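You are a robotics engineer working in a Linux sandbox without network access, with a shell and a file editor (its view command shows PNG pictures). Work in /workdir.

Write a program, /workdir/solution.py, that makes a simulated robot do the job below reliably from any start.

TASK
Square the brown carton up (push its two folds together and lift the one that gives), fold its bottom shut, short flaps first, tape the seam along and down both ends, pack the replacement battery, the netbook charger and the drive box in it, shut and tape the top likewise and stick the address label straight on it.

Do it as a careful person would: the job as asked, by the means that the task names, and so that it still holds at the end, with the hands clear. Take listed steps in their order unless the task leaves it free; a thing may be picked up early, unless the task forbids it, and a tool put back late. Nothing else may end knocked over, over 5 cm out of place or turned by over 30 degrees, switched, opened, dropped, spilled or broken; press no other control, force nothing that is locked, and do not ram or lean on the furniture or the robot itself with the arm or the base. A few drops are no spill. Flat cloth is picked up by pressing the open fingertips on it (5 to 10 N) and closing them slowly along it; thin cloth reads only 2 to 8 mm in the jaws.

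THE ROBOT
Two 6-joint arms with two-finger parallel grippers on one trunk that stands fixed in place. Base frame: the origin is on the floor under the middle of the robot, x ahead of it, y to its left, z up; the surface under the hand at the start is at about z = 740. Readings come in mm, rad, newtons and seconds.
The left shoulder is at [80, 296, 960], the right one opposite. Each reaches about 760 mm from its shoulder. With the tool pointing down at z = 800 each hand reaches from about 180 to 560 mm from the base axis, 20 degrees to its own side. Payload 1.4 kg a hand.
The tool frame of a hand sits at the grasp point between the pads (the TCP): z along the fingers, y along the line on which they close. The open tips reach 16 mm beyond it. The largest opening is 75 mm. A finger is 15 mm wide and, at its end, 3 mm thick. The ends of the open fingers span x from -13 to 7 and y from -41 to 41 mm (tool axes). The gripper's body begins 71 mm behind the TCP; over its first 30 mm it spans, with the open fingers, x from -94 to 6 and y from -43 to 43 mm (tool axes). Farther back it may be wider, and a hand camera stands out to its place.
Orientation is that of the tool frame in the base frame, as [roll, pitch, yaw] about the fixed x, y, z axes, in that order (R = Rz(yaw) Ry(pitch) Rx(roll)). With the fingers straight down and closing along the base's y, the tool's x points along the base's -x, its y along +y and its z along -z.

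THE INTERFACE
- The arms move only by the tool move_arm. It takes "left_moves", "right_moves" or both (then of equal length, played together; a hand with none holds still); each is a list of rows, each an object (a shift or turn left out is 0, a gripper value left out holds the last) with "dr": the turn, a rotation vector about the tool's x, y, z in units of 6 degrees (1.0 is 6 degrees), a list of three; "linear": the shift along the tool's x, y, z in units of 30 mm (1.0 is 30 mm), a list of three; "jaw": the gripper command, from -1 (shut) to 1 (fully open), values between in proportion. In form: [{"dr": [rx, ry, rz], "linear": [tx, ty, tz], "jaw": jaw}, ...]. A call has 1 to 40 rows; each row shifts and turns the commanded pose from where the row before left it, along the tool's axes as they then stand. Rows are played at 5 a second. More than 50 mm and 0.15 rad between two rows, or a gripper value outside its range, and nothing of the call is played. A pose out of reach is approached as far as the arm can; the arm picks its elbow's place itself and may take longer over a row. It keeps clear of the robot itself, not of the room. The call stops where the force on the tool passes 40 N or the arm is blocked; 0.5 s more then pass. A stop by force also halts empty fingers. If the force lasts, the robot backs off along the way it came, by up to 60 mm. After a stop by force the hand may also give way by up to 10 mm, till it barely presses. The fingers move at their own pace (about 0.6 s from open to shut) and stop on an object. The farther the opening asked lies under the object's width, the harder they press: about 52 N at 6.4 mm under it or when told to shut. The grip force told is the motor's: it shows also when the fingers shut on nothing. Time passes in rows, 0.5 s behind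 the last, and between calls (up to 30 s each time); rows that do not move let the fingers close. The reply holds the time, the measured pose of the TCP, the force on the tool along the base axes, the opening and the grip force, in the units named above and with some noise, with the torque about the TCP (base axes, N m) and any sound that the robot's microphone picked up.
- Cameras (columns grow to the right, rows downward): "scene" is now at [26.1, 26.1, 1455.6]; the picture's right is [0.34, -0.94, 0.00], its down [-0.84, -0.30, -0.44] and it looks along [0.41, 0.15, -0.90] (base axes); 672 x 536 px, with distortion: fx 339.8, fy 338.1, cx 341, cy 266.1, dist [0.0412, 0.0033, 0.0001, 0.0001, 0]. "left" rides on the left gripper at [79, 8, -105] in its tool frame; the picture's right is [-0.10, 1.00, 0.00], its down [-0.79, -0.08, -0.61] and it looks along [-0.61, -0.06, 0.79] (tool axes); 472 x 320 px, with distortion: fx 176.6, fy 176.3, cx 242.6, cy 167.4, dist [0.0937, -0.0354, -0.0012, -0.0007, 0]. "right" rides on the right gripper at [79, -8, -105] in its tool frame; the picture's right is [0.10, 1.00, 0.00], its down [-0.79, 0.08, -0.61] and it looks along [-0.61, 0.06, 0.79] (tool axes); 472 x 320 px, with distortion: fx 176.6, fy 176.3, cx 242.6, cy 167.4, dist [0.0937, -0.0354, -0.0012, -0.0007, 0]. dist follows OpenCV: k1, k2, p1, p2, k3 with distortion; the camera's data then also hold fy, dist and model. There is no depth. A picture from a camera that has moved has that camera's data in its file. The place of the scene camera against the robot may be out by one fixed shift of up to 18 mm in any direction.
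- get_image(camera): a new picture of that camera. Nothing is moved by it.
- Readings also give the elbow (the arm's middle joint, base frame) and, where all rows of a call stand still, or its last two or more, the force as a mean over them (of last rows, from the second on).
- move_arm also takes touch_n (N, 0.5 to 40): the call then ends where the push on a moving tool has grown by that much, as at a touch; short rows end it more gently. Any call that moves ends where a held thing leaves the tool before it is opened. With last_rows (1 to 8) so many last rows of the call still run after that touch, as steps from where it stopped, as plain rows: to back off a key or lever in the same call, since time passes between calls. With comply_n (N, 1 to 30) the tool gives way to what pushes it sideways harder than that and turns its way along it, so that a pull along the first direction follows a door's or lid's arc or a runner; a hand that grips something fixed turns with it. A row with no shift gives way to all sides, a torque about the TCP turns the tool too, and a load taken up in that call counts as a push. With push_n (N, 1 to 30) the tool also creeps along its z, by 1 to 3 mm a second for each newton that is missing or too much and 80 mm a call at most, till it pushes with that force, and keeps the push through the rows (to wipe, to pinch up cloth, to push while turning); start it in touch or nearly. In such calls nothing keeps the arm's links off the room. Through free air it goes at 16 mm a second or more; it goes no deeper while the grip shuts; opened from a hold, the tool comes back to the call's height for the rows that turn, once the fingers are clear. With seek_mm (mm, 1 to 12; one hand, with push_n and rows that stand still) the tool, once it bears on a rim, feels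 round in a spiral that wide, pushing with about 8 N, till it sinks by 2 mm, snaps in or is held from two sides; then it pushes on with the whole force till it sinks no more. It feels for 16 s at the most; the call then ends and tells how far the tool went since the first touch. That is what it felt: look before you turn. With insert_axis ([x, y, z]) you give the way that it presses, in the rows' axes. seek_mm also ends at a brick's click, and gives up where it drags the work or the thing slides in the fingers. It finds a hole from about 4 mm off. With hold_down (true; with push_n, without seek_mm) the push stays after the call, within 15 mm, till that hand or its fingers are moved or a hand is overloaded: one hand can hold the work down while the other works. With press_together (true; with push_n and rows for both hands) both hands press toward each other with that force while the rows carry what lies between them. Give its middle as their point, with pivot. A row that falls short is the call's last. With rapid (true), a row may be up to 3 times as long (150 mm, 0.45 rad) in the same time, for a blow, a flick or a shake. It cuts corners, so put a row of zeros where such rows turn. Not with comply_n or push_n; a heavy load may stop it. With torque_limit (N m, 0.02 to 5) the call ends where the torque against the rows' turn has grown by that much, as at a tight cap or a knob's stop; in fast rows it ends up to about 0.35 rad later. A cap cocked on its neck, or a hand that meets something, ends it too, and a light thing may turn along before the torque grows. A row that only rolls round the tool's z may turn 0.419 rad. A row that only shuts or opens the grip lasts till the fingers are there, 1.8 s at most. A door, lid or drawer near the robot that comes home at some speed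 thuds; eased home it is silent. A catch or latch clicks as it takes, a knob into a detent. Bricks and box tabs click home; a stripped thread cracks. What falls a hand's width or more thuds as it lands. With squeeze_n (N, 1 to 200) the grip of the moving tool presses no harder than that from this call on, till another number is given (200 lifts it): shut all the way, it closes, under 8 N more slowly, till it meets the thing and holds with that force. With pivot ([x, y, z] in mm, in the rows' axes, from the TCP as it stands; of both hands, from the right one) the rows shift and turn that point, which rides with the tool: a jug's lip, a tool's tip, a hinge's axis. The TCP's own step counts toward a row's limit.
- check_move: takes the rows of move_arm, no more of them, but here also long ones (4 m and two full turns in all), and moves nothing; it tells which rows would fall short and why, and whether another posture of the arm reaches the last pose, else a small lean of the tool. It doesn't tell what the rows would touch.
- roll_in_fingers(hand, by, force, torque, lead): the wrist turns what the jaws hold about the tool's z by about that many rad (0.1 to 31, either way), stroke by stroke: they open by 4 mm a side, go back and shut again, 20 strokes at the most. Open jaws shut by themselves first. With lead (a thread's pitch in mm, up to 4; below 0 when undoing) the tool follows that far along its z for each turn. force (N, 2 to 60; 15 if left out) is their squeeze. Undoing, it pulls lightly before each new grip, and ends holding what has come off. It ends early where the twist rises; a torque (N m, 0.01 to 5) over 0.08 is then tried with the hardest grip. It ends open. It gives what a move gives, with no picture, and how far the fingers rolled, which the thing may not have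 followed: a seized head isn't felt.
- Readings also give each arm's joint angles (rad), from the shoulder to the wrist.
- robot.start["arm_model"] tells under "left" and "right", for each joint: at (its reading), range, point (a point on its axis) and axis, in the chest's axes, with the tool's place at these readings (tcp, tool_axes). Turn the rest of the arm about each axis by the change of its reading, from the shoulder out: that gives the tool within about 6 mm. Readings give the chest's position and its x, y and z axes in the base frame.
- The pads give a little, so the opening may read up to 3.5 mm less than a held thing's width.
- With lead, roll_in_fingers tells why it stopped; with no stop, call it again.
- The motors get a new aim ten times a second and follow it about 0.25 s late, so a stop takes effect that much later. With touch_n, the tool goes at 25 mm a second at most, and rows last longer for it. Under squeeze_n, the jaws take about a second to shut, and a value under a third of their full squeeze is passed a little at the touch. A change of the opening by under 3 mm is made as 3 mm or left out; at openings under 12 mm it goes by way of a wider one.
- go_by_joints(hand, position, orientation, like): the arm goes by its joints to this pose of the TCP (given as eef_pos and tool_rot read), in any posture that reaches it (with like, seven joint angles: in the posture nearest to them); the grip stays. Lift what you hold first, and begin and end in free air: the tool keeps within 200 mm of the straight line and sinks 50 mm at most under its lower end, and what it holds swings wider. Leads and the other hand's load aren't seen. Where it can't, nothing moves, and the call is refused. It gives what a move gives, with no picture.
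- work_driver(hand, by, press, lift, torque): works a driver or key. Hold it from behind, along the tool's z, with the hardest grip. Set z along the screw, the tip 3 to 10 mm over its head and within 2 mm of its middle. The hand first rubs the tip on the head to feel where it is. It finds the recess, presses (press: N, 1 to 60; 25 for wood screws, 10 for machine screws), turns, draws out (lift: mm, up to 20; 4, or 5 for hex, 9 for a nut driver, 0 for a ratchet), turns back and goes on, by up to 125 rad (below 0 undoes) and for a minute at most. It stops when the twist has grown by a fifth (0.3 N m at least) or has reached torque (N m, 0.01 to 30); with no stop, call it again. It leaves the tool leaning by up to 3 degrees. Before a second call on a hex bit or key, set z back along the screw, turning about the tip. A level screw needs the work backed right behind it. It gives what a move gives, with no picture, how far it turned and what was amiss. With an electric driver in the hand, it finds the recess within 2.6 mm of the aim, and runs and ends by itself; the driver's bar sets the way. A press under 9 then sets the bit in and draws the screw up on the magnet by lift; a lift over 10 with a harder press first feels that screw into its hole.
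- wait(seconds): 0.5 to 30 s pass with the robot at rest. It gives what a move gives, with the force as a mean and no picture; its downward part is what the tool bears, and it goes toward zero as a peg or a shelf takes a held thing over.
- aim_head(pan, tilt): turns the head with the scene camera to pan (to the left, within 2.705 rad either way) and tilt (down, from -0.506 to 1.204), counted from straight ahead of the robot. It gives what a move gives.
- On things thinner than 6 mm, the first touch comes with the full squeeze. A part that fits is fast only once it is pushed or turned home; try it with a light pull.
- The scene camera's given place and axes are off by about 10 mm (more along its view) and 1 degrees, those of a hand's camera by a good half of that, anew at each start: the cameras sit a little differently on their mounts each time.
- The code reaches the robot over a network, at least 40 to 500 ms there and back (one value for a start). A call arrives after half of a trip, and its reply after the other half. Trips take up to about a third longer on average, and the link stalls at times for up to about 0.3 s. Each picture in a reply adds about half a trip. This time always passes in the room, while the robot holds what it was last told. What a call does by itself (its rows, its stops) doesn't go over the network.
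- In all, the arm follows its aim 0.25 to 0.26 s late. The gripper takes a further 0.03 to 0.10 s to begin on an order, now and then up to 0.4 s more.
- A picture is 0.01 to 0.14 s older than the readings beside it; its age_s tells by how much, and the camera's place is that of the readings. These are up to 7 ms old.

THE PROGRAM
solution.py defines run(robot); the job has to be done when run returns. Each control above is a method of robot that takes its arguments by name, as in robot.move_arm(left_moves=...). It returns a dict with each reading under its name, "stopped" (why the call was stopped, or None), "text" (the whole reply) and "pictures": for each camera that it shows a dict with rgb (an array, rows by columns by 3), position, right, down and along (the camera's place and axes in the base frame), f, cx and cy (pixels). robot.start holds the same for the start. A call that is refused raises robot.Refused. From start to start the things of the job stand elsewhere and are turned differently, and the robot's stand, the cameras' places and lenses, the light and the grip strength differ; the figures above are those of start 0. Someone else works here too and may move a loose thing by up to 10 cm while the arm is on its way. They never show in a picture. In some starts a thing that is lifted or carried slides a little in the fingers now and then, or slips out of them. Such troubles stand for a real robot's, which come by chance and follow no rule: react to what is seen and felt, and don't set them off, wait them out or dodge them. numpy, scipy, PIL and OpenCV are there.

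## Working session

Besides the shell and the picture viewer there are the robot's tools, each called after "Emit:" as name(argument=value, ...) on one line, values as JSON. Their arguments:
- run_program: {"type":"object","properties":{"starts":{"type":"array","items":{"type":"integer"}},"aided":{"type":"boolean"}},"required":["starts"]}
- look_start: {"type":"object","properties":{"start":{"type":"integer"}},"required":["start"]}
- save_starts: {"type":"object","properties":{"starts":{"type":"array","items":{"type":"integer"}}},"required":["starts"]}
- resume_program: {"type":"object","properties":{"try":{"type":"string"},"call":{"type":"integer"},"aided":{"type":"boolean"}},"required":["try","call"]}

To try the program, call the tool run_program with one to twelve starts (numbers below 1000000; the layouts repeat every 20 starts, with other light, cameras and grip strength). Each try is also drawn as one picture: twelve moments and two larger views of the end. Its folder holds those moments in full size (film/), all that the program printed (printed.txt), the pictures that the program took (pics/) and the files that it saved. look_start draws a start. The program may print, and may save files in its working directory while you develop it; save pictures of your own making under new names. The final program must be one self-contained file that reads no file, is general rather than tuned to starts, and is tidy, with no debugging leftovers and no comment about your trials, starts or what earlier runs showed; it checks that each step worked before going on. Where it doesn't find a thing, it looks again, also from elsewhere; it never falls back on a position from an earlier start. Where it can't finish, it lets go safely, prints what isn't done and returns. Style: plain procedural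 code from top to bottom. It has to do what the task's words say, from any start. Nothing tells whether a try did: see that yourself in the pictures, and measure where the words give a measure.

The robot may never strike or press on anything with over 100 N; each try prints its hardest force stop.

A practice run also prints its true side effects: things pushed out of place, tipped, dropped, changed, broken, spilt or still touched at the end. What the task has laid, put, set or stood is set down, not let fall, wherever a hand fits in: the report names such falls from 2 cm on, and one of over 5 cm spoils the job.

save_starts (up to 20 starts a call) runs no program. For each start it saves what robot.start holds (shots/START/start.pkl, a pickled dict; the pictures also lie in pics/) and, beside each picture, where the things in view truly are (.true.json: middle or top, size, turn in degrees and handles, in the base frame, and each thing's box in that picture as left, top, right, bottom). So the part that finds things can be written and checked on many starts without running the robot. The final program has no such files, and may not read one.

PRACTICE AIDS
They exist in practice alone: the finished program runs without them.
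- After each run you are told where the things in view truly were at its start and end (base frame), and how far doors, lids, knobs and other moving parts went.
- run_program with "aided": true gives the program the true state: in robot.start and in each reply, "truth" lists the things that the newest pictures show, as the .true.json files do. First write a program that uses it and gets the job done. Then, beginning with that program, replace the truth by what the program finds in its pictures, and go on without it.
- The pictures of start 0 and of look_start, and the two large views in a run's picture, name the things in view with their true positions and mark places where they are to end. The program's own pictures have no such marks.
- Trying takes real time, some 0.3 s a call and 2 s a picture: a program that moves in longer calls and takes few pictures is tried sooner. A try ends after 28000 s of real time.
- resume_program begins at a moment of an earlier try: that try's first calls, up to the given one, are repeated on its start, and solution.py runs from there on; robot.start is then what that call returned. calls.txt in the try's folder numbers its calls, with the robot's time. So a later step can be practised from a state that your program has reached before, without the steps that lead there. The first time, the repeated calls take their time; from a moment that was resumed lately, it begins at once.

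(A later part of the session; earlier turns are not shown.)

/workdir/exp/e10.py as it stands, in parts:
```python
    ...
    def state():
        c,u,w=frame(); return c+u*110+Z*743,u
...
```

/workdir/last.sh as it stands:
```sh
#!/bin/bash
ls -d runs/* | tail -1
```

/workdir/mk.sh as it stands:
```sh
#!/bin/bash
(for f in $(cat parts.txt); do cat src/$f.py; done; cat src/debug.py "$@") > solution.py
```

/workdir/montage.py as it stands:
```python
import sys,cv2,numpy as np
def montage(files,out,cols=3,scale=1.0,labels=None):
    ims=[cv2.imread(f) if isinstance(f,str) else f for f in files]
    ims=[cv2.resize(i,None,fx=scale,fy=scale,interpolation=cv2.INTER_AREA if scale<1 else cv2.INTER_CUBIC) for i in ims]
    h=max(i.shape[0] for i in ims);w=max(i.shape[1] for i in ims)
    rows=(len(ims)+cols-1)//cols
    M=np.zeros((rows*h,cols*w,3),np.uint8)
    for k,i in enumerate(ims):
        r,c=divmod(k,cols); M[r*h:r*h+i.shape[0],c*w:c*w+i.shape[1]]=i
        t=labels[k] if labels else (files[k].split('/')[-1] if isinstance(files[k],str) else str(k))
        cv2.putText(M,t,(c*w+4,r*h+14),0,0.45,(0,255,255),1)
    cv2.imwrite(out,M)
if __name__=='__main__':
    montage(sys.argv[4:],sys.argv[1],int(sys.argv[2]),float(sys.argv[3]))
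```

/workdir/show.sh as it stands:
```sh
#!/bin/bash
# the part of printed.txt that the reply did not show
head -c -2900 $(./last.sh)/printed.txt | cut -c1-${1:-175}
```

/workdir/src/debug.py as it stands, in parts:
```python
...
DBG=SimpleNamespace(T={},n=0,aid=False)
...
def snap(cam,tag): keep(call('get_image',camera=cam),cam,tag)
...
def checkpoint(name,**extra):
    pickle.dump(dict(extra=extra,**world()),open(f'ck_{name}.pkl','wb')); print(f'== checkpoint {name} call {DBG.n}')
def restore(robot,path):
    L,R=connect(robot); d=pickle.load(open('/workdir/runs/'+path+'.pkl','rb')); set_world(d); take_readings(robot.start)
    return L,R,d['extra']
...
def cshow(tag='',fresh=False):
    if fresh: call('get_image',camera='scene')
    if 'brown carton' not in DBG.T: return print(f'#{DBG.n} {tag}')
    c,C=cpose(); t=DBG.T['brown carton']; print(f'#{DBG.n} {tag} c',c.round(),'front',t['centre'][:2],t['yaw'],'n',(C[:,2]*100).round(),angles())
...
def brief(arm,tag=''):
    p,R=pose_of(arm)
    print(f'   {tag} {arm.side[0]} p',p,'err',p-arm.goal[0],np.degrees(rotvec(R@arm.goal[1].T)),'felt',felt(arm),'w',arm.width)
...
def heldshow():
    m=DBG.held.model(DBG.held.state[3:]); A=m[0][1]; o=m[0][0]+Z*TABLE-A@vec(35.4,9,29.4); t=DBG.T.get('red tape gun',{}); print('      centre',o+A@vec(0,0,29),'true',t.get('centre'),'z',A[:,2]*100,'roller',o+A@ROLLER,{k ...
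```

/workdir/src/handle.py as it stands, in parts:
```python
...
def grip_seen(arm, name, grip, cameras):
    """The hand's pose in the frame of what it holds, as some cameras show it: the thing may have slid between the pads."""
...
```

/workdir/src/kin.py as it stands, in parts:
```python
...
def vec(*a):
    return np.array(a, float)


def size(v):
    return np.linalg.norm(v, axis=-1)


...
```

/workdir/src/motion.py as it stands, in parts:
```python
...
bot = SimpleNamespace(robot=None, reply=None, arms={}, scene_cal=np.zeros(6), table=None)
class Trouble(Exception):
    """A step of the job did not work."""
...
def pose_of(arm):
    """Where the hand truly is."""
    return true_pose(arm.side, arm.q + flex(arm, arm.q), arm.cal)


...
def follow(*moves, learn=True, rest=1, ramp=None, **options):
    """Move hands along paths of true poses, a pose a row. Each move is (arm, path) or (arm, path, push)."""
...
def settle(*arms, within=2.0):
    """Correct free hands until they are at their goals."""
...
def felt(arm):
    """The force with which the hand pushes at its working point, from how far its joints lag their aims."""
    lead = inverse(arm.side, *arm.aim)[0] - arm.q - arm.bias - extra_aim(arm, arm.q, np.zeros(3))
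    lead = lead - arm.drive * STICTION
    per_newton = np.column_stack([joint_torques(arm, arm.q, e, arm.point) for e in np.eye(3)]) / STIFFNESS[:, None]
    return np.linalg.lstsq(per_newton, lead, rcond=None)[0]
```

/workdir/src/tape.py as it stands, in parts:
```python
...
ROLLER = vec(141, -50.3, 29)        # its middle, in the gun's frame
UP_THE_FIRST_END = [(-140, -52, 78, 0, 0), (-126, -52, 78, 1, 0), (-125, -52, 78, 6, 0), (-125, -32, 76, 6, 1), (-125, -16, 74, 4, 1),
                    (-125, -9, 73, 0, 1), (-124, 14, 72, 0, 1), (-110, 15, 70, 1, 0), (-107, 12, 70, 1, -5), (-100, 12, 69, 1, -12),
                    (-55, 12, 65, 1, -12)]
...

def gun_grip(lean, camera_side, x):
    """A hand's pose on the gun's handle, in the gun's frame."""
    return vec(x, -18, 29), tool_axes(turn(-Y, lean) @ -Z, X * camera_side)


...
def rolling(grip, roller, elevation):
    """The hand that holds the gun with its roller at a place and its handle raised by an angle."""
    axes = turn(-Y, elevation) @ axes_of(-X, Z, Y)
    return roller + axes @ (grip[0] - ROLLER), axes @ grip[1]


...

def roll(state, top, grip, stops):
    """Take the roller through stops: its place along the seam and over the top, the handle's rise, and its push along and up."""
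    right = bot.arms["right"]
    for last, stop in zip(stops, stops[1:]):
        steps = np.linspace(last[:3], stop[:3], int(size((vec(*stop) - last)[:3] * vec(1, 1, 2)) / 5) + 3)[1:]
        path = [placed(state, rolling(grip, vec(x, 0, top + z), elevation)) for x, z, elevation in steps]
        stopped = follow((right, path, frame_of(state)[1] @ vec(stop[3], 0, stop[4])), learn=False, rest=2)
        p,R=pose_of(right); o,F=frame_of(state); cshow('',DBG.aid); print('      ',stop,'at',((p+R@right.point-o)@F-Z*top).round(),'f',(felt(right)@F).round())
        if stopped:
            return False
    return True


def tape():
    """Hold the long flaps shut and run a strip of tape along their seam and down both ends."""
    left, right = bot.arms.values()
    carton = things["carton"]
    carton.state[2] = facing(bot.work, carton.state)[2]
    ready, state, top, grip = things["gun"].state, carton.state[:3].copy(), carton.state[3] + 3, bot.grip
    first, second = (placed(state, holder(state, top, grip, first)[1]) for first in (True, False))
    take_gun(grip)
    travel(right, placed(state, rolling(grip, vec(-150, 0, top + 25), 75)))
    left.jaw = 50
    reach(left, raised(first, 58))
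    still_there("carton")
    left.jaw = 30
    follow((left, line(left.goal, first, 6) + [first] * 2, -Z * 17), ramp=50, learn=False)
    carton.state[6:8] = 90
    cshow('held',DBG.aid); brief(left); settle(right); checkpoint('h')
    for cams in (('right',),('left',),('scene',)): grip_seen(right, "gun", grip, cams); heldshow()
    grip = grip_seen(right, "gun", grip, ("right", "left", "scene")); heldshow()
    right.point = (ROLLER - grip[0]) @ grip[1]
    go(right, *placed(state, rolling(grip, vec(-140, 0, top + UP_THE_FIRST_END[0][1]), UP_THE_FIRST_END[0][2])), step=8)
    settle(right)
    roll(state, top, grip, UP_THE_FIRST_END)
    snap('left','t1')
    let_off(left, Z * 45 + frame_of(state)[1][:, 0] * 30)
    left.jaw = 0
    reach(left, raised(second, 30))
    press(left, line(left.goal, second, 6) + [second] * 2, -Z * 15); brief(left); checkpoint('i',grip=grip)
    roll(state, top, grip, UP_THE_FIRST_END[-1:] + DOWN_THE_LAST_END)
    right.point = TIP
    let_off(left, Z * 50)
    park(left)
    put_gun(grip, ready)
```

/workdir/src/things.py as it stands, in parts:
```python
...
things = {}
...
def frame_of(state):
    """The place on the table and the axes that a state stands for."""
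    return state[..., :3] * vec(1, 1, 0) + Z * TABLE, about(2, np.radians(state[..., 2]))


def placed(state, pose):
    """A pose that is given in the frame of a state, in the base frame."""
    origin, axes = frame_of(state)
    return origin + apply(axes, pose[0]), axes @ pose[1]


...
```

```bash
cd /workdir; python - <<'E'
import re
s=open('src/tape.py').read()
a=s.index('UP_THE_FIRST_END = ['); b=s.index('def gun_grip')
s=s[:a]+'''UP_THE_FIRST_END = [(-140, -50, 78, 0, 0), (-134, -50, 78, 0, 0), (-126, -50, 78, 1, 0), (-125, -50, 78, 6, 0), (-125, -32, 76, 6, 1),
                    (-125, -13, 74, 5, 1), (-126, -11, 73, 0, 1), (-126, 18, 72, 0, 0), (-102, 19, 70, 0, 0), (-97, 13, 70, 0, -1),
                    (-95, 12, 69, 1, -6), (-85, 12, 68, 1, -11), (-55, 12, 65, 1, -11)]
DOWN_THE_LAST_END = [(-20, 12, 60, 1, -11), (20, 12, 54, 1, -11), (60, 12, 49, 1, -11), (85, 12, 45, 1, -10), (98, 12, 44, 1, -6),
                     (100, 13, 43, 0, -1), (112, 17, 42, 0, 0), (130, 12, 42, 0, 0), (129, -14, 42, 0, 0), (125, -17, 42, -1, 0),
                     (125, -19, 42, -5, 0), (125, -36, 43, -5, -1), (125, -52, 44, -5, -1), (125, -52, 58, -2, -1),
                     (135, -54, 72, 0, -1), (160, -40, 72, 0, 0)]


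'''+s[b:]
a=s.index('def roll(state'); b=s.index('def tape():')
s=s[:a]+'''def roll(state, top, grip, stops, off):
    """Take the roller through stops: its place along the seam and over the top, the handle's rise, and its push along and up.

    off is by how much the roller has been found to run beside its command; it is kept up to date, and so is the carton's place."""
    right = bot.arms["right"]
    for last, stop in zip(stops, stops[1:]):
        (origin, axes), push = frame_of(state), vec(stop[3], 0, stop[4])
        steps = np.linspace(last[:3], stop[:3], int(size((vec(*stop) - last)[:3] * vec(1, 1, 2)) / 5) + 3)[1:]
        path = [placed(state, rolling(grip, vec(x, 0, top + z) - off, elevation)) for x, z, elevation in steps]
        stopped = follow((right, path, axes @ push), learn=False, rest=2)
        p, R = pose_of(right)
        error = (p + R @ right.point - origin) @ axes - vec(stop[0], 0, top + stop[1])
        cshow('',DBG.aid); print('      ',stop,'err',error.round(),'off',off.round(),'f',(felt(right)@axes).round())
        if stopped or size(error) > 22:
            raise Trouble("the tape gun ran off its way")
        off += 0.5 * error * (np.abs(push) < 3)
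        state[:2] += axes[:2, 0] * error[0] * 0.5 * (abs(push[0]) >= 3)


'''+s[b:]
s=s.replace("""    cshow('held',DBG.aid); brief(left); settle(right); checkpoint('h')
    for cams in (('right',),('left',),('scene',)): grip_seen(right, "gun", grip, cams); heldshow()
""","""    settle(right)
""")
s=s.replace("""    roll(state, top, grip, UP_THE_FIRST_END)
""","""    off = np.zeros(3)
    roll(state, top, grip, UP_THE_FIRST_END, off)
""")
s=s.replace("""checkpoint('i',grip=grip)
    roll(state, top, grip, UP_THE_FIRST_END[-1:] + DOWN_THE_LAST_END)""","""checkpoint('i',grip=grip,off=off,state=state)
    roll(state, top, grip, UP_THE_FIRST_END[-1:] + DOWN_THE_LAST_END, off)""")
open('src/tape.py','w').write(s)
E
cat > exp/f6.py <<'E'
def run(robot):
    L,R,_=restore(robot,'057_start33/ck_g'); DBG.aid=True
    tape(); cshow('taped',True); checkpoint('j'); snap('scene','taped')
E
./mk.sh exp/f6.py
```

```text
(no output)
```

Emit:
resume_program(try="057_start33", call=378, aided=true)

```text
start 33: the program ran to its end; ended at 1058 s after 116 calls; force stops 0; side effects: none; picture: runs/058_start33/film.png
truly, at the start (base frame, mm): brown carton middle [249.0, 105.0, 742.0], turned -74.0 degrees; replacement battery middle [371.0, 323.0, 749.0], turned 168.0 degrees; brown carton inside top [211.0, 94.0, 813.0], turned -74.0 degrees; netbook charger middle [498.0, 48.0, 754.0], turned 109.0 degrees; drive box middle [516.0, 206.0, 751.0], turned 175.0 degrees; address label middle [506.0, -178.0, 815.0], turned -98.0 degrees; brown carton back wall middle [287.0, -30.0, 751.0], turned to 178.0 degrees (shut 90.0, open 0.0); brown carton back bottom flap middle [209.0, -52.0, 751.0], turned to 0.0 degrees (shut 90.0, open 0.0); brown carton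 back top flap middle [366.0, -8.0, 751.0], turned to 0.0 degrees (shut 90.0, open 0.0); brown carton left top flap middle [313.0, 165.0, 748.0], turned to 0.0 degrees (shut 90.0, open 0.0); brown carton front bottom flap middle [171.0, 83.0, 742.0], turned to 0.0 degrees (shut 90.0, open 0.0); brown carton left wall middle [238.0, 143.0, 748.0], turned to 2.0 degrees (shut 90.0, open 0.0); brown carton front top flap middle [328.0, 127.0, 742.0], turned to 0.0 degrees (shut 90.0, open 0.0); brown carton left bottom flap middle [164.0, 122.0, 748.0], turned to 0.0 degrees (shut 90.0, open 0.0); label feeder middle [531.0, -182.0, 777.0], turned -98.0 degrees; red tape gun middle [460.0, -357.0, 769.0], turned 2.0 degrees
truly, at the end (base frame, mm): brown carton middle [423.0, -65.0, 856.0], turned 0.0 degrees; replacement battery middle [371.0, 323.0, 749.0], turned 168.0 degrees; brown carton inside top [423.0, 7.0, 896.0], turned 0.0 degrees; netbook charger middle [551.0, 340.0, 754.0], turned 110.0 degrees; drive box middle [533.0, 239.0, 751.0], turned 152.0 degrees; address label middle [506.0, -178.0, 815.0], turned -98.0 degrees; red tape gun middle [436.0, -391.0, 769.0], turned 44.0 degrees; folded blue t-shirt middle [313.0, -680.0, 771.0], turned -89.0 degrees; folded grey t-shirt middle [305.0, -688.0, 750.0], turned -91.0 degrees; label feeder middle [531.0, -182.0, 777.0], turned -98.0 degrees; yellow tray middle [510.0, -730.0, 751.0], turned -90.0 degrees; flux pot middle [660.0, -630.0, 753.0], turned -80.0 degrees; brown carton front bottom flap middle [423.0, -30.0, 902.0], turned to 90.4 degrees (shut 90.0, open 0.0)
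truly, parts that move: brown carton back wall turns from 90 (shut) to 0 (open) degrees: 178 at the start, 90 to 178 on the way, 91.3 at the end; brown carton back bottom flap turns from 90 (shut) to 0 (open) degrees: 0 at the start, -8.2 to 90.6 on the way, 90.6 at the end; brown carton back top flap turns from 90 (shut) to 0 (open) degrees: 0 at the start, -0.7 to 1.8 on the way, 0.9 at the end; brown carton left top flap turns from 90 (shut) to 0 (open) degrees: 0 at the start, 0 to 1.3 on the way, 1.2 at the end; brown carton front bottom flap turns from 90 (shut) to 0 (open) degrees: 0 at the start, 0 to 90.5 on the way, 90.4 at the end; brown carton left wall turns from 90 (shut) to 0 (open) degrees: 2 at the start, 2 to 89 on the way, 88.7 at the end; brown carton front top flap turns from 90 (shut) to 0 (open) degrees: 0 at the start, -0.9 to 4.4 on the way, 1.5 at the end; brown carton left bottom flap turns from 90 (shut) to 0 (open) degrees: 0 at the start, 0 to 93.3 on the way, 92.6 at the end
:93 lw:88 rbf:95
       (98, 12, 44, 1, -6) err [ 4. -1.  4.] off [-1.  1.  5.] f [ -4.  -4. -11.]
#456  c [414.  23. 856.] front [403.0, -48.0] -8.0 n [  -0.   -0. -100.] bbf:90 fbf:90 lbf:93 lw:88 rbf:95
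       (100, 13, 43, 0, -1) err [ 1.  2. -1.] off [1. 1. 5.] f [-4. -3. -4.]
#458  c [414.  23. 856.] front [403.0, -48.0] -8.0 n [  -0.   -0. -100.] bbf:90 fbf:90 lbf:93 lw:88 rbf:95
       (112, 17, 42, 0, 0) err [-2.  1.  3.] off [1. 2. 4.] f [-4. -4. -4.]
#460  c [414.  23. 856.] front [403.0, -48.0] -8.0 n [  -0.   -0. -100.] bbf:90 fbf:90 lbf:93 lw:88 rbf:95
       (130, 12, 42, 0, 0) err [-1. -2.  4.] off [1. 2. 5.] f [-4. -4. -4.]
#462  c [414.  23. 856.] front [403.0, -48.0] -8.0 n [  -0.   -0. -100.] bbf:90 fbf:90 lbf:93 lw:88 rbf:95
       (129, -14, 42, 0, 0) err [ 0. -4.  2.] off [0. 1. 7.] f [-3. -3. -3.]
#464  c [414.  23. 856.] front [403.0, -48.0] -8.0 n [  -0.   -0. -100.] bbf:90 fbf:90 lbf:93 lw:88 rbf:95
       (125, -17, 42, -1, 0) err [ 4. -4. -1.] off [ 0. -1.  8.] f [-5. -3. -3.]
  [465] heard: rip
#466  c [424.   7. 856.] front [423.0, -65.0] 0.0 n [  -0.   -0. -100.] bbf:90 fbf:90 lbf:93 lw:88 rbf:95
       (125, -19, 42, -5, 0) err [-1.  1. -3.] off [ 2. -3.  8.] f [-8. -2. -3.]
#468  c [424.   7. 856.] front [423.0, -65.0] 0.0 n [  -0.   -0. -100.] bbf:90 fbf:90 lbf:92 lw:88 rbf:95
       (125, -36, 43, -5, -1) err [-3.  5. -3.] off [ 2. -3.  6.] f [-8. -3. -4.]
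#470  c [424.   7. 856.] front [423.0, -65.0] 0.0 n [  -0.   -0. -100.] bbf:90 fbf:90 lbf:92 lw:88 rbf:95
       (125, -52, 44, -5, -1) err [-1.  2. -3.] off [2. 0. 5.] f [-9. -4. -5.]
  [471] heard: snap
#472  c [424.   7. 856.] front [423.0, -65.0] 0.0 n [  -0.   -0. -100.] bbf:90 fbf:90 lbf:92 lw:88 rbf:95
       (125, -52, 58, -2, -1) err [ 4.  3. -4.] off [2. 1. 3.] f [-4. -3. -5.]
#474  c [424.   7. 856.] front [423.0, -65.0] 0.0 n [  -0.   -0. -100.] bbf:90 fbf:90 lbf:92 lw:88 rbf:95
       (135, -54, 72, 0, -1) err [ 9. -3.  1.] off [4. 3. 1.] f [-2. -2. -4.]
#476  c [424.   7. 856.] front [423.0, -65.0] 0.0 n [  -0.   -0. -100.] bbf:90 fbf:90 lbf:92 lw:88 rbf:95
       (160, -40, 72, 0, 0) err [-8. -1.  5.] off [9. 1. 2.] f [-1. -3. -4.]
   in hand gun ('right',) [0.7] [ 1.6 -0.3  4.4  0.   3.  -0.4]
   fit gun right 0.63 0.63 0.63 [ 439.8 -390.    43.9]
#492  gun true [436.0, -391.0, 769.0] 44.0 0 mine [ 439.8 -390.    43.9]
#493 taped c [424.   6. 856.] front [423.0, -65.0] 0.0 n [  -0.   -0. -100.] bbf:90 fbf:90 lbf:92 lw:88 rbf:95
== checkpoint j call 493
```

```bash
cd /workdir; ./show.sh 150 | sed 's/ n \[.*\]//; s/bbf.*//' | paste -sd' ' | sed 's/  */ /g; s/#/\n#/g' | cut -c1-190; python -c "
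import cv2
a=cv2.imread('runs/058_start33/taped.png'); print(a.shape); b=a[120:380,230:520]; cv2.imwrite('tmp/a.png',cv2.resize(b,None,fx=3.5,fy=3.5,interpolation=cv2.INTER_CUBIC))"
```

```text
 fit gun right 0.72 [ 437.6 -385.2 43.1] take gun right 21.8 fit carton scene 0.61 0.61 0.22 [424.9 23.1 171.7 161. 88.6 85.3 47.1 52.7 4.2] in hand gun ('right', 'left', 'scene') [0.8 0.5 0
#414 c [414. 23. 856.] front [403.0, -48.0] -8.0 (-134, -50, 78, 0, 0) err [ 3. -1. 2.] off [0. 0. 0.] f [-0. -0. -1.] 
#416 c [414. 23. 856.] front [403.0, -48.0] -8.0 (-126, -50, 78, 1, 0) err [ 2. -1. 1.] off [ 2. -0. 1.] f [ 1. -1. -1.] 
#418 c [414. 23. 856.] front [403.0, -48.0] -8.0 (-125, -50, 78, 6, 0) err [-5. -0. 3.] off [ 3. -1. 1.] f [ 6. -1. -1.] [419] heard: rip 
#420 c [414. 23. 857.] front [402.0, -48.0] -8.0 (-125, -32, 76, 6, 1) err [-2. 2. 1.] off [ 3. -1. 3.] f [ 6. -1. -0.] [421] heard: rip 
#422 c [414. 23. 856.] front [403.0, -48.0] -8.0 (-125, -13, 74, 5, 1) err [0. 0. 0.] off [3. 0. 3.] f [ 5. -1. -0.] 
#424 c [414. 23. 856.] front [403.0, -48.0] -8.0 (-126, -11, 73, 0, 1) err [-0. -4. 6.] off [3. 0. 3.] f [-1. -1. -1.] 
#426 c [414. 23. 856.] front [403.0, -48.0] -8.0 (-126, 18, 72, 0, 0) err [-0. 4. -5.] off [ 2. -2. 6.] f [-0. -1. -1.] 
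#428 c [414. 23. 856.] front [403.0, -48.0] -8.0 (-102, 19, 70, 0, 0) err [-0. -2. 2.] off [2. 0. 3.] f [-1. -1. -1.] 
#430 c [414. 23. 856.] front [403.0, -48.0] -8.0 (-97, 13, 70, 0, -1) err [-1. 1. 0.] off [ 2. -1. 5.] f [-0. -1. -2.] [431] heard: rip 
#432 c [414. 23. 856.] front [403.0, -48.0] -8.0 (-95, 12, 69, 1, -6) err [3. 0. 1.] off [ 2. -0. 5.] f [ 0. -1. -8.] [433] heard: rip 
#434 c [414. 23. 856.] front [403.0, -48.0] -8.0 (-85, 12, 68, 1, -11) err [-2. 1. 3.] off [ 3. -0. 5.] f [ 0. -2. -13.] [435] heard: rip 
#436 c [414. 23. 856.] front [403.0, -48.0] -8.0 (-55, 12, 65, 1, -11) err [-5. 2. 4.] off [2. 0. 5.] f [ 0. -2. -13.] l p [492.5 81.9 922.8] err [ 6.4 -1.4 8.5] [-1.1 -1.8 0.5] felt [ -1. 0
#446 c [414. 23. 856.] front [403.0, -48.0] -8.0 (-20, 12, 60, 1, -11) err [1. 0. 5.] off [-0. 2. 5.] f [ -1. -3. -14.] [447] heard: rip 
#448 c [414. 23. 856.] front [403.0, -48.0] -8.0 (20, 12, 54, 1, -11) err [-1. 1. 6.] off [0. 2. 5.] f [ -1. -3. -15.] [449] heard: rip, rip 
#450 c [414. 23. 856.] front [403.0, -48.0] -8.0 
(536, 672, 3)
```

View /workdir/tmp/a.png

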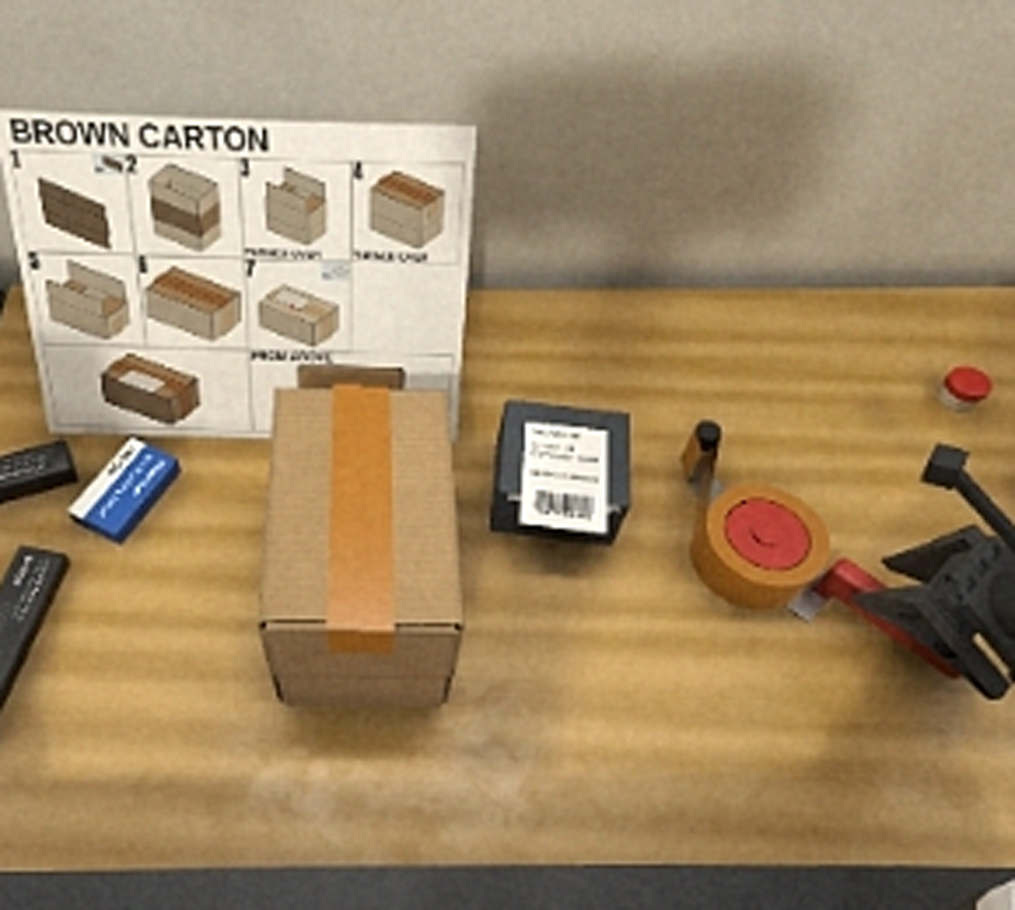

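```bash
cd /workdir
sed -n '/^def least_ease/,$p' src/square.py; cat layouts.py | head -40
```

```text
def least_ease(arm, states, poses, jaw, touching=("table",), without=()):
    """The least ease of poses in the carton's frame, for each of its states. The carton and the items don't count."""
    return ease_of(arm, placed(states[:, None], stacked(poses)), touching, NOBODY, jaw, ITEMS + ("carton",) + without).min(1)


def room_for(states, balls):
    """How clear balls in the carton's frame are of what can't be moved, and how many items they meet, for each state."""
    balls = placed_balls(states, balls)
    return (gaps(balls, skip=ITEMS + ("carton", "table")).min(1),
            sum(thing_gap(balls, things[name]).min(1) < 12 for name in ITEMS if name in things))


def squaring_space():
    sides = [part((-135, 0, 30), (25, 25, 30), CARD), part((272, 0, 30), (22, 25, 30), CARD), part((0, 160, 130), (113, 45, 15), CARD)]
    return balls_of(MODELS["carton"][:2] + sides + sum((lying([161, 0, 0, 0, 0, skew]) for skew in (60, 30, 0, -45)), []), 40)


def squaring_place():
    """A place near the flat carton's where it can be squared up and taken by its flap."""
    left, right = bot.arms.values()
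    now = things["carton"].state
    states = now + np.vstack([np.zeros(3), grid_of(range(-120, 121, 15), range(-100, 101, 20), range(-24, 25, 12))])
    clear, in_way = room_for(states, squaring_space())
    ease = np.min([clear + 3, 55 + on_table(placed_balls(states, balls_of(MODELS["carton"][:2], 300))).min(1) * (states[:, 0] < now[0]),
                   least_ease(left, states, [at_left_fold(-8, 2)], 0),
                   least_ease(right, states, [at_right_fold(angle, 6, 8) for angle in (0, 45, 90, 138)], FOLD_JAW),
                   6 + np.maximum(least_ease(right, states, fork_poses(1, 161)[1::3], 58), least_ease(left, states, fork_poses(-1, 161)[1::3], 58))],
                  axis=0)
    score = np.minimum(ease, 14) - 2 * in_way - apart(states, now) / 25 - 3 * (apart(states, now) > 0)
    return states[score.argmax()]


def open_carton(force):
    """Push the folds together and lift the right one, then press the walls over. Tells whether the carton opened."""
    left, right = bot.arms.values()
    carton = things["carton"]
    left.jaw, right.jaw, right.point = 0, FOLD_JAW, OUTER_TIP
    for _ in range(3):
        reach(left, placed(carton.state, at_left_fold(-8, 45)))
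        reach(right, placed(carton.state, at_right_fold(0, 8, 45)))
        if locate("carton", "right") < 20:
            break
    state = carton.state.copy()
    along = frame_of(state)[1][:, 0]

    def both(left_pose, right_pose, force=0.0, hold=0):
        ends = placed(state, left_pose), placed(state, right_pose)
        follow(*[(arm, line(arm.goal, end, 4) + [end] * hold, along * force * way)
                 for arm, end, way in zip((left, right), ends, (1, -1))], learn=False, rest=2)

    def height(arm):
        p, R = pose_of(arm)
        return (p + R @ arm.point)[2] - TABLE

    follow((left, line(left.goal, placed(state, at_left_fold(-7, 15)), 10)), (right, line(right.goal, placed(state, at_right_fold(0, 7, 15)), 10)))
    settle(left, right)
    both(at_left_fold(-7, -7), at_right_fold(0, 7, -8))
    low, high = height(left) + 1.5, height(right) + 8
    both(at_left_fold(-7, low + 3), at_right_fold(0, 7, high + 3))
    both(at_left_fold(-6, low), at_right_fold(0, 6, high))
    settle(left, right, within=1.0)
    for push, lift in ((6, 0), (force - 1, 0), (force, 10), (force, 20)):
        both(at_left_fold(0, low), at_right_fold(0, 0, high + lift), push, 2)
        cshow('lift',DBG.aid)
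    last, level = 10, high - 6
    for angle, push, down in ((15, 14, 0), (25, 8, 0), (45, 6, 0), (70, 5, 0), (90, 5, 0.6), (100, 6, 2)):
        way = frame_of(state)[1] @ unit(unit(-220 * X - 140 * turn(-Y, angle)[:, 0]) - Z * down)
        path = [placed(state, at_right_fold(a, 0, level)) for a in np.arange(last + 2.5, angle + 1, 2.5)]
        follow((left, [left.goal] * len(path), -along * push * (way @ along)), (right, path, way * push), learn=False)
        last = angle
        cshow('th%d'%angle,DBG.aid); brief(right); brief(left)
        if angle == 45 and abs((pose_of(right)[0] - right.goal[0] - pose_of(left)[0] + left.goal[0]) @ along) > 25:
            follow(*[(arm, [pose_of(arm)] * 3, np.zeros(3)) for arm in (left, right)], learn=False)
            go(right, *placed(state, at_right_fold(0, 5, high)), step=6, learn=False)
            for arm, way in ((right, along), (left, -along)):
                let_off(arm, way * 12 + Z * 45)
            return False
    let_off(left, -along * 25 + Z * 40)
    go(left, left.goal[0] - along * 90 + Z * 90)
    press(right, [placed(state, at_right_fold(a, 0, level)) for a in np.arange(102.5, 139, 2.5)], -Z * 5)
    cshow('over',DBG.aid); brief(right)
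    call("wait", seconds=3)
    press(right, [placed(state, at_right_fold(a, 0, level)) for a in np.arange(135, 92, -2.5)], -Z)
    let_off(right, along * 15 + Z * 50)
    right.point = TIP
    new_thing("carton", *state, 161, 0, 0, 0, 0, 0, model=lying)
    return True


def states_between(a, b, step=8.0):
    return a[:3] + (b[:3] - a[:3]) * np.r_[0, eased(int(apart(a, b) / step) + 2)][:, None]


def swept(a, b, half):
    """Balls all over the room that a box on the table takes up on its way from one state to another."""
    return placed_balls(states_between(a, b, 30), balls_of([part(Z * half[2], half, CARD)])).reshape(-1, 4)


def facing(state, goal):
    """The goal, turned by half turns to lie as near as can be to a state."""
    return np.concatenate([goal[:2] + 0 * state[..., :2], state[..., 2:3] + (goal[2] - state[..., 2:3] + 90) % 180 - 90], -1)


def landing(state, rim):
    """How and where the lying carton is best stood up: ease, arm, side of its camera, state."""
    ends = grid_of(range(290, 451, 20), range(-140, 221, 20), range(-195, 16, 15)).astype(float)
    ends = np.vstack([ends, facing(state, bot.work)])
    ends = ends[np.abs(ends[:, 2] - state[2]) < 130]
    footprint = balls_of([part(Z * 30, (113, 73, 30), CARD)], 60)
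    room, in_way = room_for(ends, footprint)
    room = np.minimum(room, on_table(placed_balls(ends, footprint)).min(1) - 5)
    room = np.minimum(room, room_for((ends + state) / 2, balls_of([part(Z * 60, (113, 100, 35), CARD)], 60))[0])
    room = np.minimum(room, box_gap(placed_balls(ends, np.array([(-113, -135, 150, 0), (113, -135, 150, 0)])), CHEST).min(1))
    if rim > 120:
        room = np.minimum(room, folding_ease(ends) - 3)
    cost = apart(ends, facing(ends, bot.work)) / (80 if rim > 120 else 25) + np.abs(ends[:, 2] - state[2]) / 60 + in_way
    options = []
    for arm in bot.arms.values():
        for camera_side in (1, -1):
            poses = landing_poses(camera_side, rim)
            ease = np.minimum(room, least_ease(arm, state[None], fork_poses(camera_side, rim), 58) + 8)
            ease = np.minimum(ease, least_ease(arm, ends, poses[::3], 42))
            ease = np.minimum(ease, least_ease(arm, (ends + state) / 2, poses[:1], 3))
            score = np.minimum(ease, 12) - cost
            options.append((score.max(), ease[score.argmax()], arm, camera_side, ends[score.argmax()]))
    return max(options, key=lambda option: option[0])[1:]


def forking_place():
    """A place near the lying carton's where its upper flap is in easy reach."""
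    now = things["carton"].state
    states = now[:3] + grid_of(range(-120, 121, 20), range(-120, 121, 20), range(-45, 46, 15))
    ease = np.max([least_ease(arm, states, fork_poses(camera_side, now[3])[::3], 58) for arm in bot.arms.values() for camera_side in (1, -1)], axis=0)
    ease = np.minimum(ease, room_for(states, balls_of(lying(now[3:]), 60))[0])
    return states[np.argmax(np.minimum(ease, 12) - apart(states, now) / 25)]


def with_jaws(arm, path, first, last):
    """Follow a path while the jaws go from one width to another, and go on if the flap rattles between them."""
    widths, done = np.linspace(first, last, len(path)), 0
    arm.jaw = last
    for _ in range(6):
        if not follow((arm, path[done:]), ramp=widths[done], learn=False, rest=2, squeeze_n=200):
            break
        done = max(done, np.argmin([size(p - arm.goal[0]) for p, _ in path]))
    if DBG.aid: flapshow(arm)


def stand_up():
    """Take the lying carton by its upper flap and stand it with this flap on top. Tells whether it worked."""
    carton = things["carton"]
    rim = carton.state[3]
    for _ in range(4):
        ease, arm, camera_side, end = landing(carton.state[:3], rim)
        print('landing',ease,arm.side,camera_side,end)
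        if ease < 2:
            slide("carton", forking_place(), [vec(x, 0, 146) for x in (-40, 0, 40)], 75, 3)
            continue
        clear(swept(carton.state, end, (120, 125, 30)))
        park(other(arm))
        arm.jaw = 60
        reach(arm, placed(carton.state, fork_poses(camera_side, rim)[0]))
        if still_there("carton"):
            break
    else:
        raise Trouble("the lying carton's flap is out of reach")
    state = carton.state[:3] + np.r_[frame_of(carton.state)[1][:2, 0] * 143 * np.sin(np.radians(carton.state[8])), 0]
    before, around, *closing, high = [placed(state, pose) for pose in fork_poses(camera_side, rim)]
    above, *arc, away = [placed(end, pose) for pose in landing_poses(camera_side, rim)]
    go(arm, *before, step=8)
    go(arm, *around, step=8)
    settle(arm)
    with_jaws(arm, line(around, closing[0], 3), 60, 32)
    with_jaws(arm, closing, 32, 0)
    cshow('shut',DBG.aid); print(arm.width)
    if not 1 < arm.width < 8:
        with_jaws(arm, closing[::-1] + [around], 0, 60)
        go(arm, *before, step=8)
        return False
    go(arm, *high, step=6)
    go(arm, *above, step=10)
    settle(arm)
    cshow('hang',DBG.aid)
    go(arm, *arc[0], step=6, learn=False)
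    cshow('touch',DBG.aid); brief(arm)
    with_jaws(arm, arc, 8, 42)
    cshow('down',DBG.aid); brief(arm)
    go(arm, *away, step=10)
    new_thing("carton", *end, rim, 0, 0, 0, 0, 0, model=standing)
    return True
"""layouts as perceived in earlier runs"""
def layout(s):
    things.clear()
    for r in sorted(glob.glob('/workdir/runs/*_start*/ck_survey.pkl'))[::-1]:
        if int(r.split('start')[1].split('/')[0])%20==s:
            d=pickle.load(open(r,'rb')); bot.table=d['bot']['table']
            for n,t in d['things'].items(): new_thing(n,*t['state'])
            return True
    if not os.path.exists(f'/workdir/tmp/ba{s}.pkl'): return False
    for n,st in pickle.load(open(f'/workdir/tmp/ba{s}.pkl','rb'))['states'].items(): new_thing(n.replace('flat ',''),*st)
    bot.table=(max(205,things['leaflet'].state[0]-600),things['leaflet'].state[1]+260); return True
def top_view(extra=(),label=''):
    k=.3; im=np.full((int(750*k),int(1150*k),3),255,np.uint8); px=lambda p:np.int32(np.round(np.c_[(500-p[:,1])*k,(850-p[:,0])*k]))
    cv2.polylines(im,[px(np.array([[bot.table[0],-700],[bot.table[0],bot.table[1]],[900,bot.table[1]]]))],0,(150,150,150)); cv2.polylines(im,[px(np.array([[160,-425],[160,425]]))],0,(0,0,0))
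    for parts,col in [(parts_of(t),{'carton':(30,100,160),'gun':(0,0,255),'feeder':(0,140,0)}.get(n,(0,0,0))) for n,t in things.items()]+list(extra):
        for p in parts: cv2.polylines(im,[cv2.convexHull(px(balls_of([p])))],1,col,1)
    cv2.putText(im,label,(2,im.shape[0]-3),0,.38,(0,0,200)); return im
```

```bash
cd /workdir; cat src/fold.py; cat off.py; cat t14.py
```

```text
# ---------------------------------------------------------------- folding the flaps
# In the frame of the standing carton, x runs along the seam. Flaps 0 and 1 are the short ones, 2 and 3 the long ones.

SHANK = np.r_[2:6, 8:20]


def on_flap(rim, flap, angle):
    """Where the fingertips bear on a flap that is folded in by an angle."""
    hinge, inward, _ = hinges(rim)[flap]
    along, onward = flap_axes(inward, angle)
    return hinge + along * np.interp(angle, [0, 90, 135], [58, 50, 54] if flap < 2 else [56, 50, 50]) - onward * 4


def behind(rim, flap, angle, off=4):
    """Where the fingertips back the carton: low on a flap that still stands, else on the wall under it."""
    hinge, inward, _ = hinges(rim)[flap]
    return hinge - inward * off + (flap_axes(inward, angle)[0] * 16 if angle < 35 else -Z * 10)


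def ranked_tools(arm, state, stages, best_way, R=tools((0, 15, 30, 45, 60, 72))):
    """Orientations for the fingers in the carton's frame, best first, their scores and the arm's balls.

    Each stage is the angles of the flaps and the place of the fingertips, which alone may touch the carton."""
    cost = 13 * size(R[:, :, 2] - unit(best_way))
    ease = np.full(len(R), 30.0)
    for angles, point in stages:
        R, cost, ease = (a[ease > 0] for a in (R, cost, ease))
        pose = placed(state, tip_pose(point, R))
        gap = thing_gap(body(arm, joints_for(arm, *pose)[0], 0), SimpleNamespace(model=standing, state=np.r_[state[:4], angles, 0]))
        ease = np.min([ease, ease_of(arm, pose, (), NOBODY, 0, ITEMS + ("carton",)), 10 + 3 * gap[:, SHANK].min(1), gap[:, 20:].min(1)], axis=0)
    best = np.argsort(cost - ease)[:min(25, (ease > 0).sum())]
    poses = placed(state, tip_pose(np.array([point for _, point in stages]), R[best, None]))
    return R[best], (ease - cost)[best], body(arm, joints_for(arm, *poses)[0], 0)


def best_pair(left, right):
    """The score and the orientations of the best pair out of two rankings, with the arms clear of each other."""
    if not len(left[0]) or not len(right[0]):
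        return -99, None
    gap = ball_gap(left[2][:, None], right[2])
    gap[..., :12] += 12
    score = (left[1][:, None] + right[1] + np.minimum(left[1][:, None], right[1])) / 3 + np.minimum(gap.min((2, 3)) - 45, 0)
    i, k = np.unravel_index(score.argmax(), score.shape)
    return score[i, k], (left[0][i], right[0][k])


def flaps_by_hand(state, flaps):
    """Two opposite flaps, the left hand's first."""
    return sorted(flaps, key=lambda flap: -(frame_of(state)[1] @ hinges(0)[flap][0])[1])


def square_on(flap):
    """Orientations in which both open fingers meet a short flap alike."""
    inward = hinges(0)[flap][1]
    return np.array([tool_axes(inward * lean - Z, inward * camera_side) for lean in (0.6, 0.85) for camera_side in (1, -1)])


def folding_ease(states):
    """How well the hands reach the short flaps of the upturned carton square on, for each of its states."""
    states = np.c_[states[:, :2], states[:, 2] % 180]
    return np.min([np.max([least_ease(arm, states, [tip_pose(on_flap(161, flap, angle), R) for angle in (-20, 45, 148)], 40)
                           for R in square_on(flap)], axis=0) for arm, flap in zip(bot.arms.values(), (1, 0))], axis=0)


def short_flap_tools(state):
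    """Until its bottom is taped the carton shears away from any push that is not square on."""
    rankings = []
    for arm, flap in zip(bot.arms.values(), flaps_by_hand(state, (0, 1))):
        stages = [((max(a, 0), max(a, 0), 0, 0), on_flap(state[3], flap, a)) for a in (90, -20, 0, 45, 135)]
        rankings.append(ranked_tools(arm, state, stages, hinges(0)[flap][1] * 0.6 - Z, *[square_on(flap)] * int(state[3] > 120)))
    return best_pair(*rankings)


def long_flap_tools(state):
    rankings = []
    for arm, flap in zip(bot.arms.values(), flaps_by_hand(state, (2, 3))):
        fold = [((90, 90, max(a, 0) * (flap == 2), max(a, 0) * (flap == 3)), on_flap(state[3], flap, a)) for a in (-20, 0, 90)]
        anvil = [((90, 90, 0, 0), behind(state[3], flap, angle)) for angle in (50, 50, 0)]
        rankings.append(ranked_tools(arm, state, fold + anvil if arm.side == "left" else anvil + fold, hinges(0)[flap][1] - Z * 0.8))
    return best_pair(*rankings)


def folding_place(rim):
    """The work place if the short flaps can be folded there, else the nearest place on the way to the robot's middle where they can."""
    states = states_between(bot.work, vec(370, np.clip(bot.work[1], -60, 60), 90), 16)
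    clear = room_for(states, balls_of([part(Z * 40, (113, 73, 40), CARD)]))[0]
    return states[np.argmax([min(short_flap_tools(np.r_[state, rim])[0], gap, 13) - k / 3 for k, (state, gap) in enumerate(zip(states, clear))])]


def drag(goal):
    """Pinch an upright long flap and slide the standing carton to a goal."""
    carton = things["carton"]
    side, camera_side, lean, shift = grid_of((1, -1), (1, -1), range(-40, 41, 10), (-60, 0, 60)).T
    for _ in range(6):
        inset = 48 * np.sin(np.radians(carton.state[np.where(side > 0, 7, 6)]))
        grips = np.c_[shift, side * (71.5 - inset), 0 * side + carton.state[3] + 48], turn(Y, lean) @ tool_axes(-Z, X * camera_side[:, None])
        goal = facing(carton.state, goal)
        if apart(carton.state, goal) < 12:
            return
        states, options = states_between(carton.state, goal, 16), []
        for arm in bot.arms.values():
            ease = ease_of(arm, placed(states[:, None], raised(grips, 25)), (), NOBODY, 36, ITEMS + ("carton",))
            ease[0] = np.min([ease_of(arm, placed(carton.state, raised(grips, z)), ("carton",), NOBODY, 36) for z in (0, 55)], axis=0)
            ease = np.minimum.accumulate(ease)
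            score = (ease > 3).sum(0) * 10 + ease[-1].clip(0, 12) - np.abs(lean) / 20 - np.abs(shift) / 30
            options.append((score.max(), arm, score.argmax(), states[(ease[:, score.argmax()] > 3).sum() - 1]))
        score, arm, k, end = max(options, key=lambda option: option[0])
        print('drag',carton.state[:3],end,arm.side,side[k],camera_side[k],lean[k],shift[k],round(score),len(states))
        if score < 15:
            break
        grip = grips[0][k], grips[1][k]
        clear(swept(carton.state, end, (113, 73, 30)))
        park(other(arm))
        arm.jaw = 36
        reach(arm, placed(carton.state, raised(grip, 55)))
        if not still_there("carton"):
            continue
        go(arm, *placed(carton.state, grip), step=8)
        settle(arm)
        set_jaw(arm, 0, squeeze_n=30)
        if 0.5 < arm.width < 8:
            follow((arm, [placed(state, raised(grip, 2)) for state in states_between(carton.state, end)]))
            settle(arm)
            carton.state[:3] = end
        cshow('dragged',DBG.aid); brief(arm)
        set_jaw(arm, 36)
        go(arm, *raised(arm.goal, 55), step=10)
        locate("carton")
    raise Trouble("the carton could not be slid to its place")


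def tip_path(state, R, points):
    return [placed(state, tip_pose(point, R)) for point in points]


def flap_move(arm, state, flap, R, last, angle):
    """The move that takes a flap on from one angle to the next, with the push that it is felt to need."""
    inward = frame_of(state)[1] @ hinges(0)[flap][1]
    before, after = np.interp([last, angle], *(([0, 45], [0, 5.6]) if flap < 2 else ([0, 18, 30], [0, 8.5, 7.5])))
    push = turn(np.cross(Z, inward), angle - last) @ (0.75 * felt(arm) + 0.25 * before * flap_axes(inward, last)[1])
    along, onward = flap_axes(inward, angle)
    push = push + (after - before) * onward - along * (push @ along) / 2
    return arm, tip_path(state, R, [on_flap(state[3], flap, a) for a in np.linspace(last, angle, 4)[1:]]), push * min(1, 14 / size(push))


def lag(arm):
    return size(pose_of(arm)[0] - arm.goal[0])


def come_to_flaps(choose, flaps, jaw):
    """Bring the fingers before two opposite flaps. Tells the arm, its flap and its orientation for each."""
    carton = things["carton"]
    for _ in range(4):
        score, pair = choose(carton.state)
        if score < 4 or flaps != (0, 1):
            drag(folding_place(carton.state[3]) if flaps == (0, 1) else bot.work)
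            score, pair = choose(carton.state)
        print('tools',round(score),*[x for R in pair for x in ((R[:,2]*10).round(),(R[:,0]*10).round())])
        hands = list(zip(bot.arms.values(), flaps_by_hand(carton.state, flaps), pair))
        for arm, flap, R in hands:
            arm.jaw = jaw
            travel(arm, placed(carton.state, tip_pose(on_flap(carton.state[3], flap, -28), R)))
        settle(*bot.arms.values())
        if still_there("carton"):
            return hands
    raise Trouble("the carton does not stay in its place")


def leave_flaps(hands):
    follow(*[(arm, line(arm.goal, raised(backed(arm.goal, 55), 25))) for arm, _, _ in hands], learn=False)


def fold_short_flaps():
    """Fold both short flaps far in at once and keep them there a while, so that they spring back to level."""
    hands = come_to_flaps(short_flap_tools, (0, 1), 40 * (things["carton"].state[3] > 120))
    state = things["carton"].state

    def sweep(angles):
        follow(*[(arm, tip_path(state, R, [on_flap(state[3], flap, a) for a in angles]), np.zeros(3)) for arm, flap, R in hands],
               learn=False, rest=0)

    sweep(np.linspace(-22, 0, 5))
    angles = list(range(0, 141, 10)) + [148, 148]
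    for last, angle in zip(angles, angles[1:]):
        stopped = follow(*[flap_move(arm, state, flap, R, last, angle) for arm, flap, R in hands], learn=False)
        off = np.inf if stopped else max(lag(arm) for arm, _, _ in hands)
        if off > 25:
            break
        if angle in (20,60,148): cshow('sh%d'%angle,DBG.aid); print('    ',*[x for a,_,_ in hands for x in (felt(a),(pose_of(a)[0]-a.goal[0]).round())])
    else:
        call("wait", seconds=20)
        state[4:6] = 90
    sweep(np.linspace(angle - 8, max(angle - 90, -20), 9))
    leave_flaps(hands)
    cshow('off',DBG.aid)
    return off < 14


def crease(hand, backer, far):
    """Fold a long flap to an angle, with the other hand behind the carton. Tells whether it went there."""
    (arm, flap, R), (anvil, opposite, anvil_R), state = hand, backer, things["carton"].state
    angles = [a for a in (0, 5, 10, 15, 21, 27, 34, 44, 55, 65, 75, 85, 92, 92) if min(state[4 + flap], 40) - 6 < a <= far]
    before, at = tip_path(state, R, [on_flap(state[3], flap, angles[0] + a) for a in (-25, 0)])
    slope = np.tan(np.radians(state[4 + opposite] + 8)) if state[4 + opposite] < 35 else 0.1
    near, backing = tip_path(state, anvil_R, [behind(state[3], opposite, state[4 + opposite], off) for off in (20, 4)])
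    inward = frame_of(state)[1] @ hinges(0)[flap][1]
    follow((arm, line(arm.goal, before, 10)), (anvil, line(anvil.goal, near, 10)))
    settle(arm, anvil)
    follow((arm, line(before, at, 6)), (anvil, line(near, backing, 6)))
    for last, angle in zip(angles, angles[1:]):
        move = flap_move(arm, state, flap, R, last, angle)
        went = not follow(move, (anvil, [backing], -(inward + Z * slope) * max(move[2] @ inward, 0)), learn=False) and lag(arm) < 24
        if angle in(15,34,55): cshow('lg%d'%angle,DBG.aid); print('    ',*[x for a in (arm,anvil) for x in (felt(a),(pose_of(a)[0]-a.goal[0]).round())])
        if not went:
            break
    if went and far > 90:
        call("wait", seconds=20)
    state[4 + flap] = went * np.interp(far, [34, 92], [16, 53])
    path = tip_path(state, R, [on_flap(state[3], flap, a) for a in np.linspace(angle, state[4 + flap] - 20, 7)[1:]])
    follow((arm, path, np.zeros(3)), (anvil, [backing] * 4 + line(backing, near, 8), np.zeros(3)), learn=False)
    cshow('off',DBG.aid)
    return went


def fold_long_flaps():
    """Crease the long flaps so that they stay half shut. A push on a stiff flap tips the carton unless it is backed
    as high up, so the first flap is only broken until the second is done."""
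    first, second = sorted(come_to_flaps(long_flap_tools, (2, 3), 0), key=lambda hand: hand[1])
    went = all(things["carton"].state[4 + hand[1]] > far * 0.45 or crease(hand, backer, far)
               for hand, backer, far in ((first, second, 34), (second, first, 92), (first, second, 92)))
    leave_flaps((first, second))
    return went
for f in open('/workdir/parts.txt').read().split()+['debug']: exec(open(f'/workdir/src/{f}.py').read())
import sys,glob
from montage import montage
bot.arms={s:SimpleNamespace(side=s,bias=np.zeros(6),drive=np.zeros(6),cal=np.zeros(15),load=None,holds=(),push=np.zeros(3),point=TIP,jaw=40.,width=40.,q=vec(-0.95,0,1.25,1.2,np.pi/2,0)) for s in SIDES}
L,R=bot.arms['left'],bot.arms['right']
def load_view(path,camera=None,whole=True):
    d=pickle.load(open(path,'rb')); camera=camera or path[:-4].split('_')[-1]
    if whole and 'things' in d: set_world(d)
    else:
        for h,a in bot.arms.items(): vars(a).update({k:v for k,v in d['arms'][h].items() if k!='cal'})
    v=view_from({'pictures':{camera:d['p']}},camera); v.rgb=d['p']['rgb']; v.truth=d.get('truth'); return v
def drawn(view,k=2,shown=None,crop=True):
    im=cv2.resize(view.rgb[:,:,::-1],None,fx=k,fy=k,interpolation=cv2.INTER_CUBIC); mask=open_pixels(view); pose=camera_pose(view); U=[]
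    cs=cv2.findContours((cv2.resize(mask,None,fx=k,fy=k)>.99).astype('u1'),cv2.RETR_LIST,cv2.CHAIN_APPROX_SIMPLE)[0]; cv2.drawContours(im,cs,-1,(255,0,255),1)
    for t in shown or things.values():
        m=edge_marks(view,t,mask,3); e=edge_errors(view,pose,parts_of(t),m)
        for u,e_,w in zip(m.pixels+m.normal*e[:,None],e,m.weight):
            u=(u+.5)*k-.5; U.append(u); cv2.circle(im,tuple((u*16).astype(int)),14,(0,255,0) if abs(e_)<1 and w>.2 else (0,0,255),-1,cv2.LINE_AA,4)
    if crop and U: lo=np.maximum(np.min(U,0)-25,0).astype(int); hi=(np.max(U,0)+25).astype(int); im=im[lo[1]:hi[1],lo[0]:hi[0]]
    return im
def truth_of(run):
    T={}
    for f in sorted(glob.glob(f'/workdir/runs/{run}/*.pkl')):
        for t in pickle.load(open(f,'rb')).get('truth') or []: T[t['name']]=t
    return T
exec(open('off.py').read()); exec(open('layouts.py').read())
for s in map(int,sys.argv[1:]):
    if not layout(s): continue
    print(s,end=' '); W,gr=work_place(); bot.work=W; S=squaring_place(); t=time.time()
    e,arm,cs,end=landing(S,161); print('   S',S,'land',round(e),arm.side,cs,end,round(short_flap_tools(np.r_[end,161])[0]),'top',round(short_flap_tools(np.r_[W,94])[0]),'long',round(long_flap_tools(np.r_[W,161])[0]),round(long_flap_tools(np.r_[W,94])[0]),'t%.0f'%(time.time()-t))
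```

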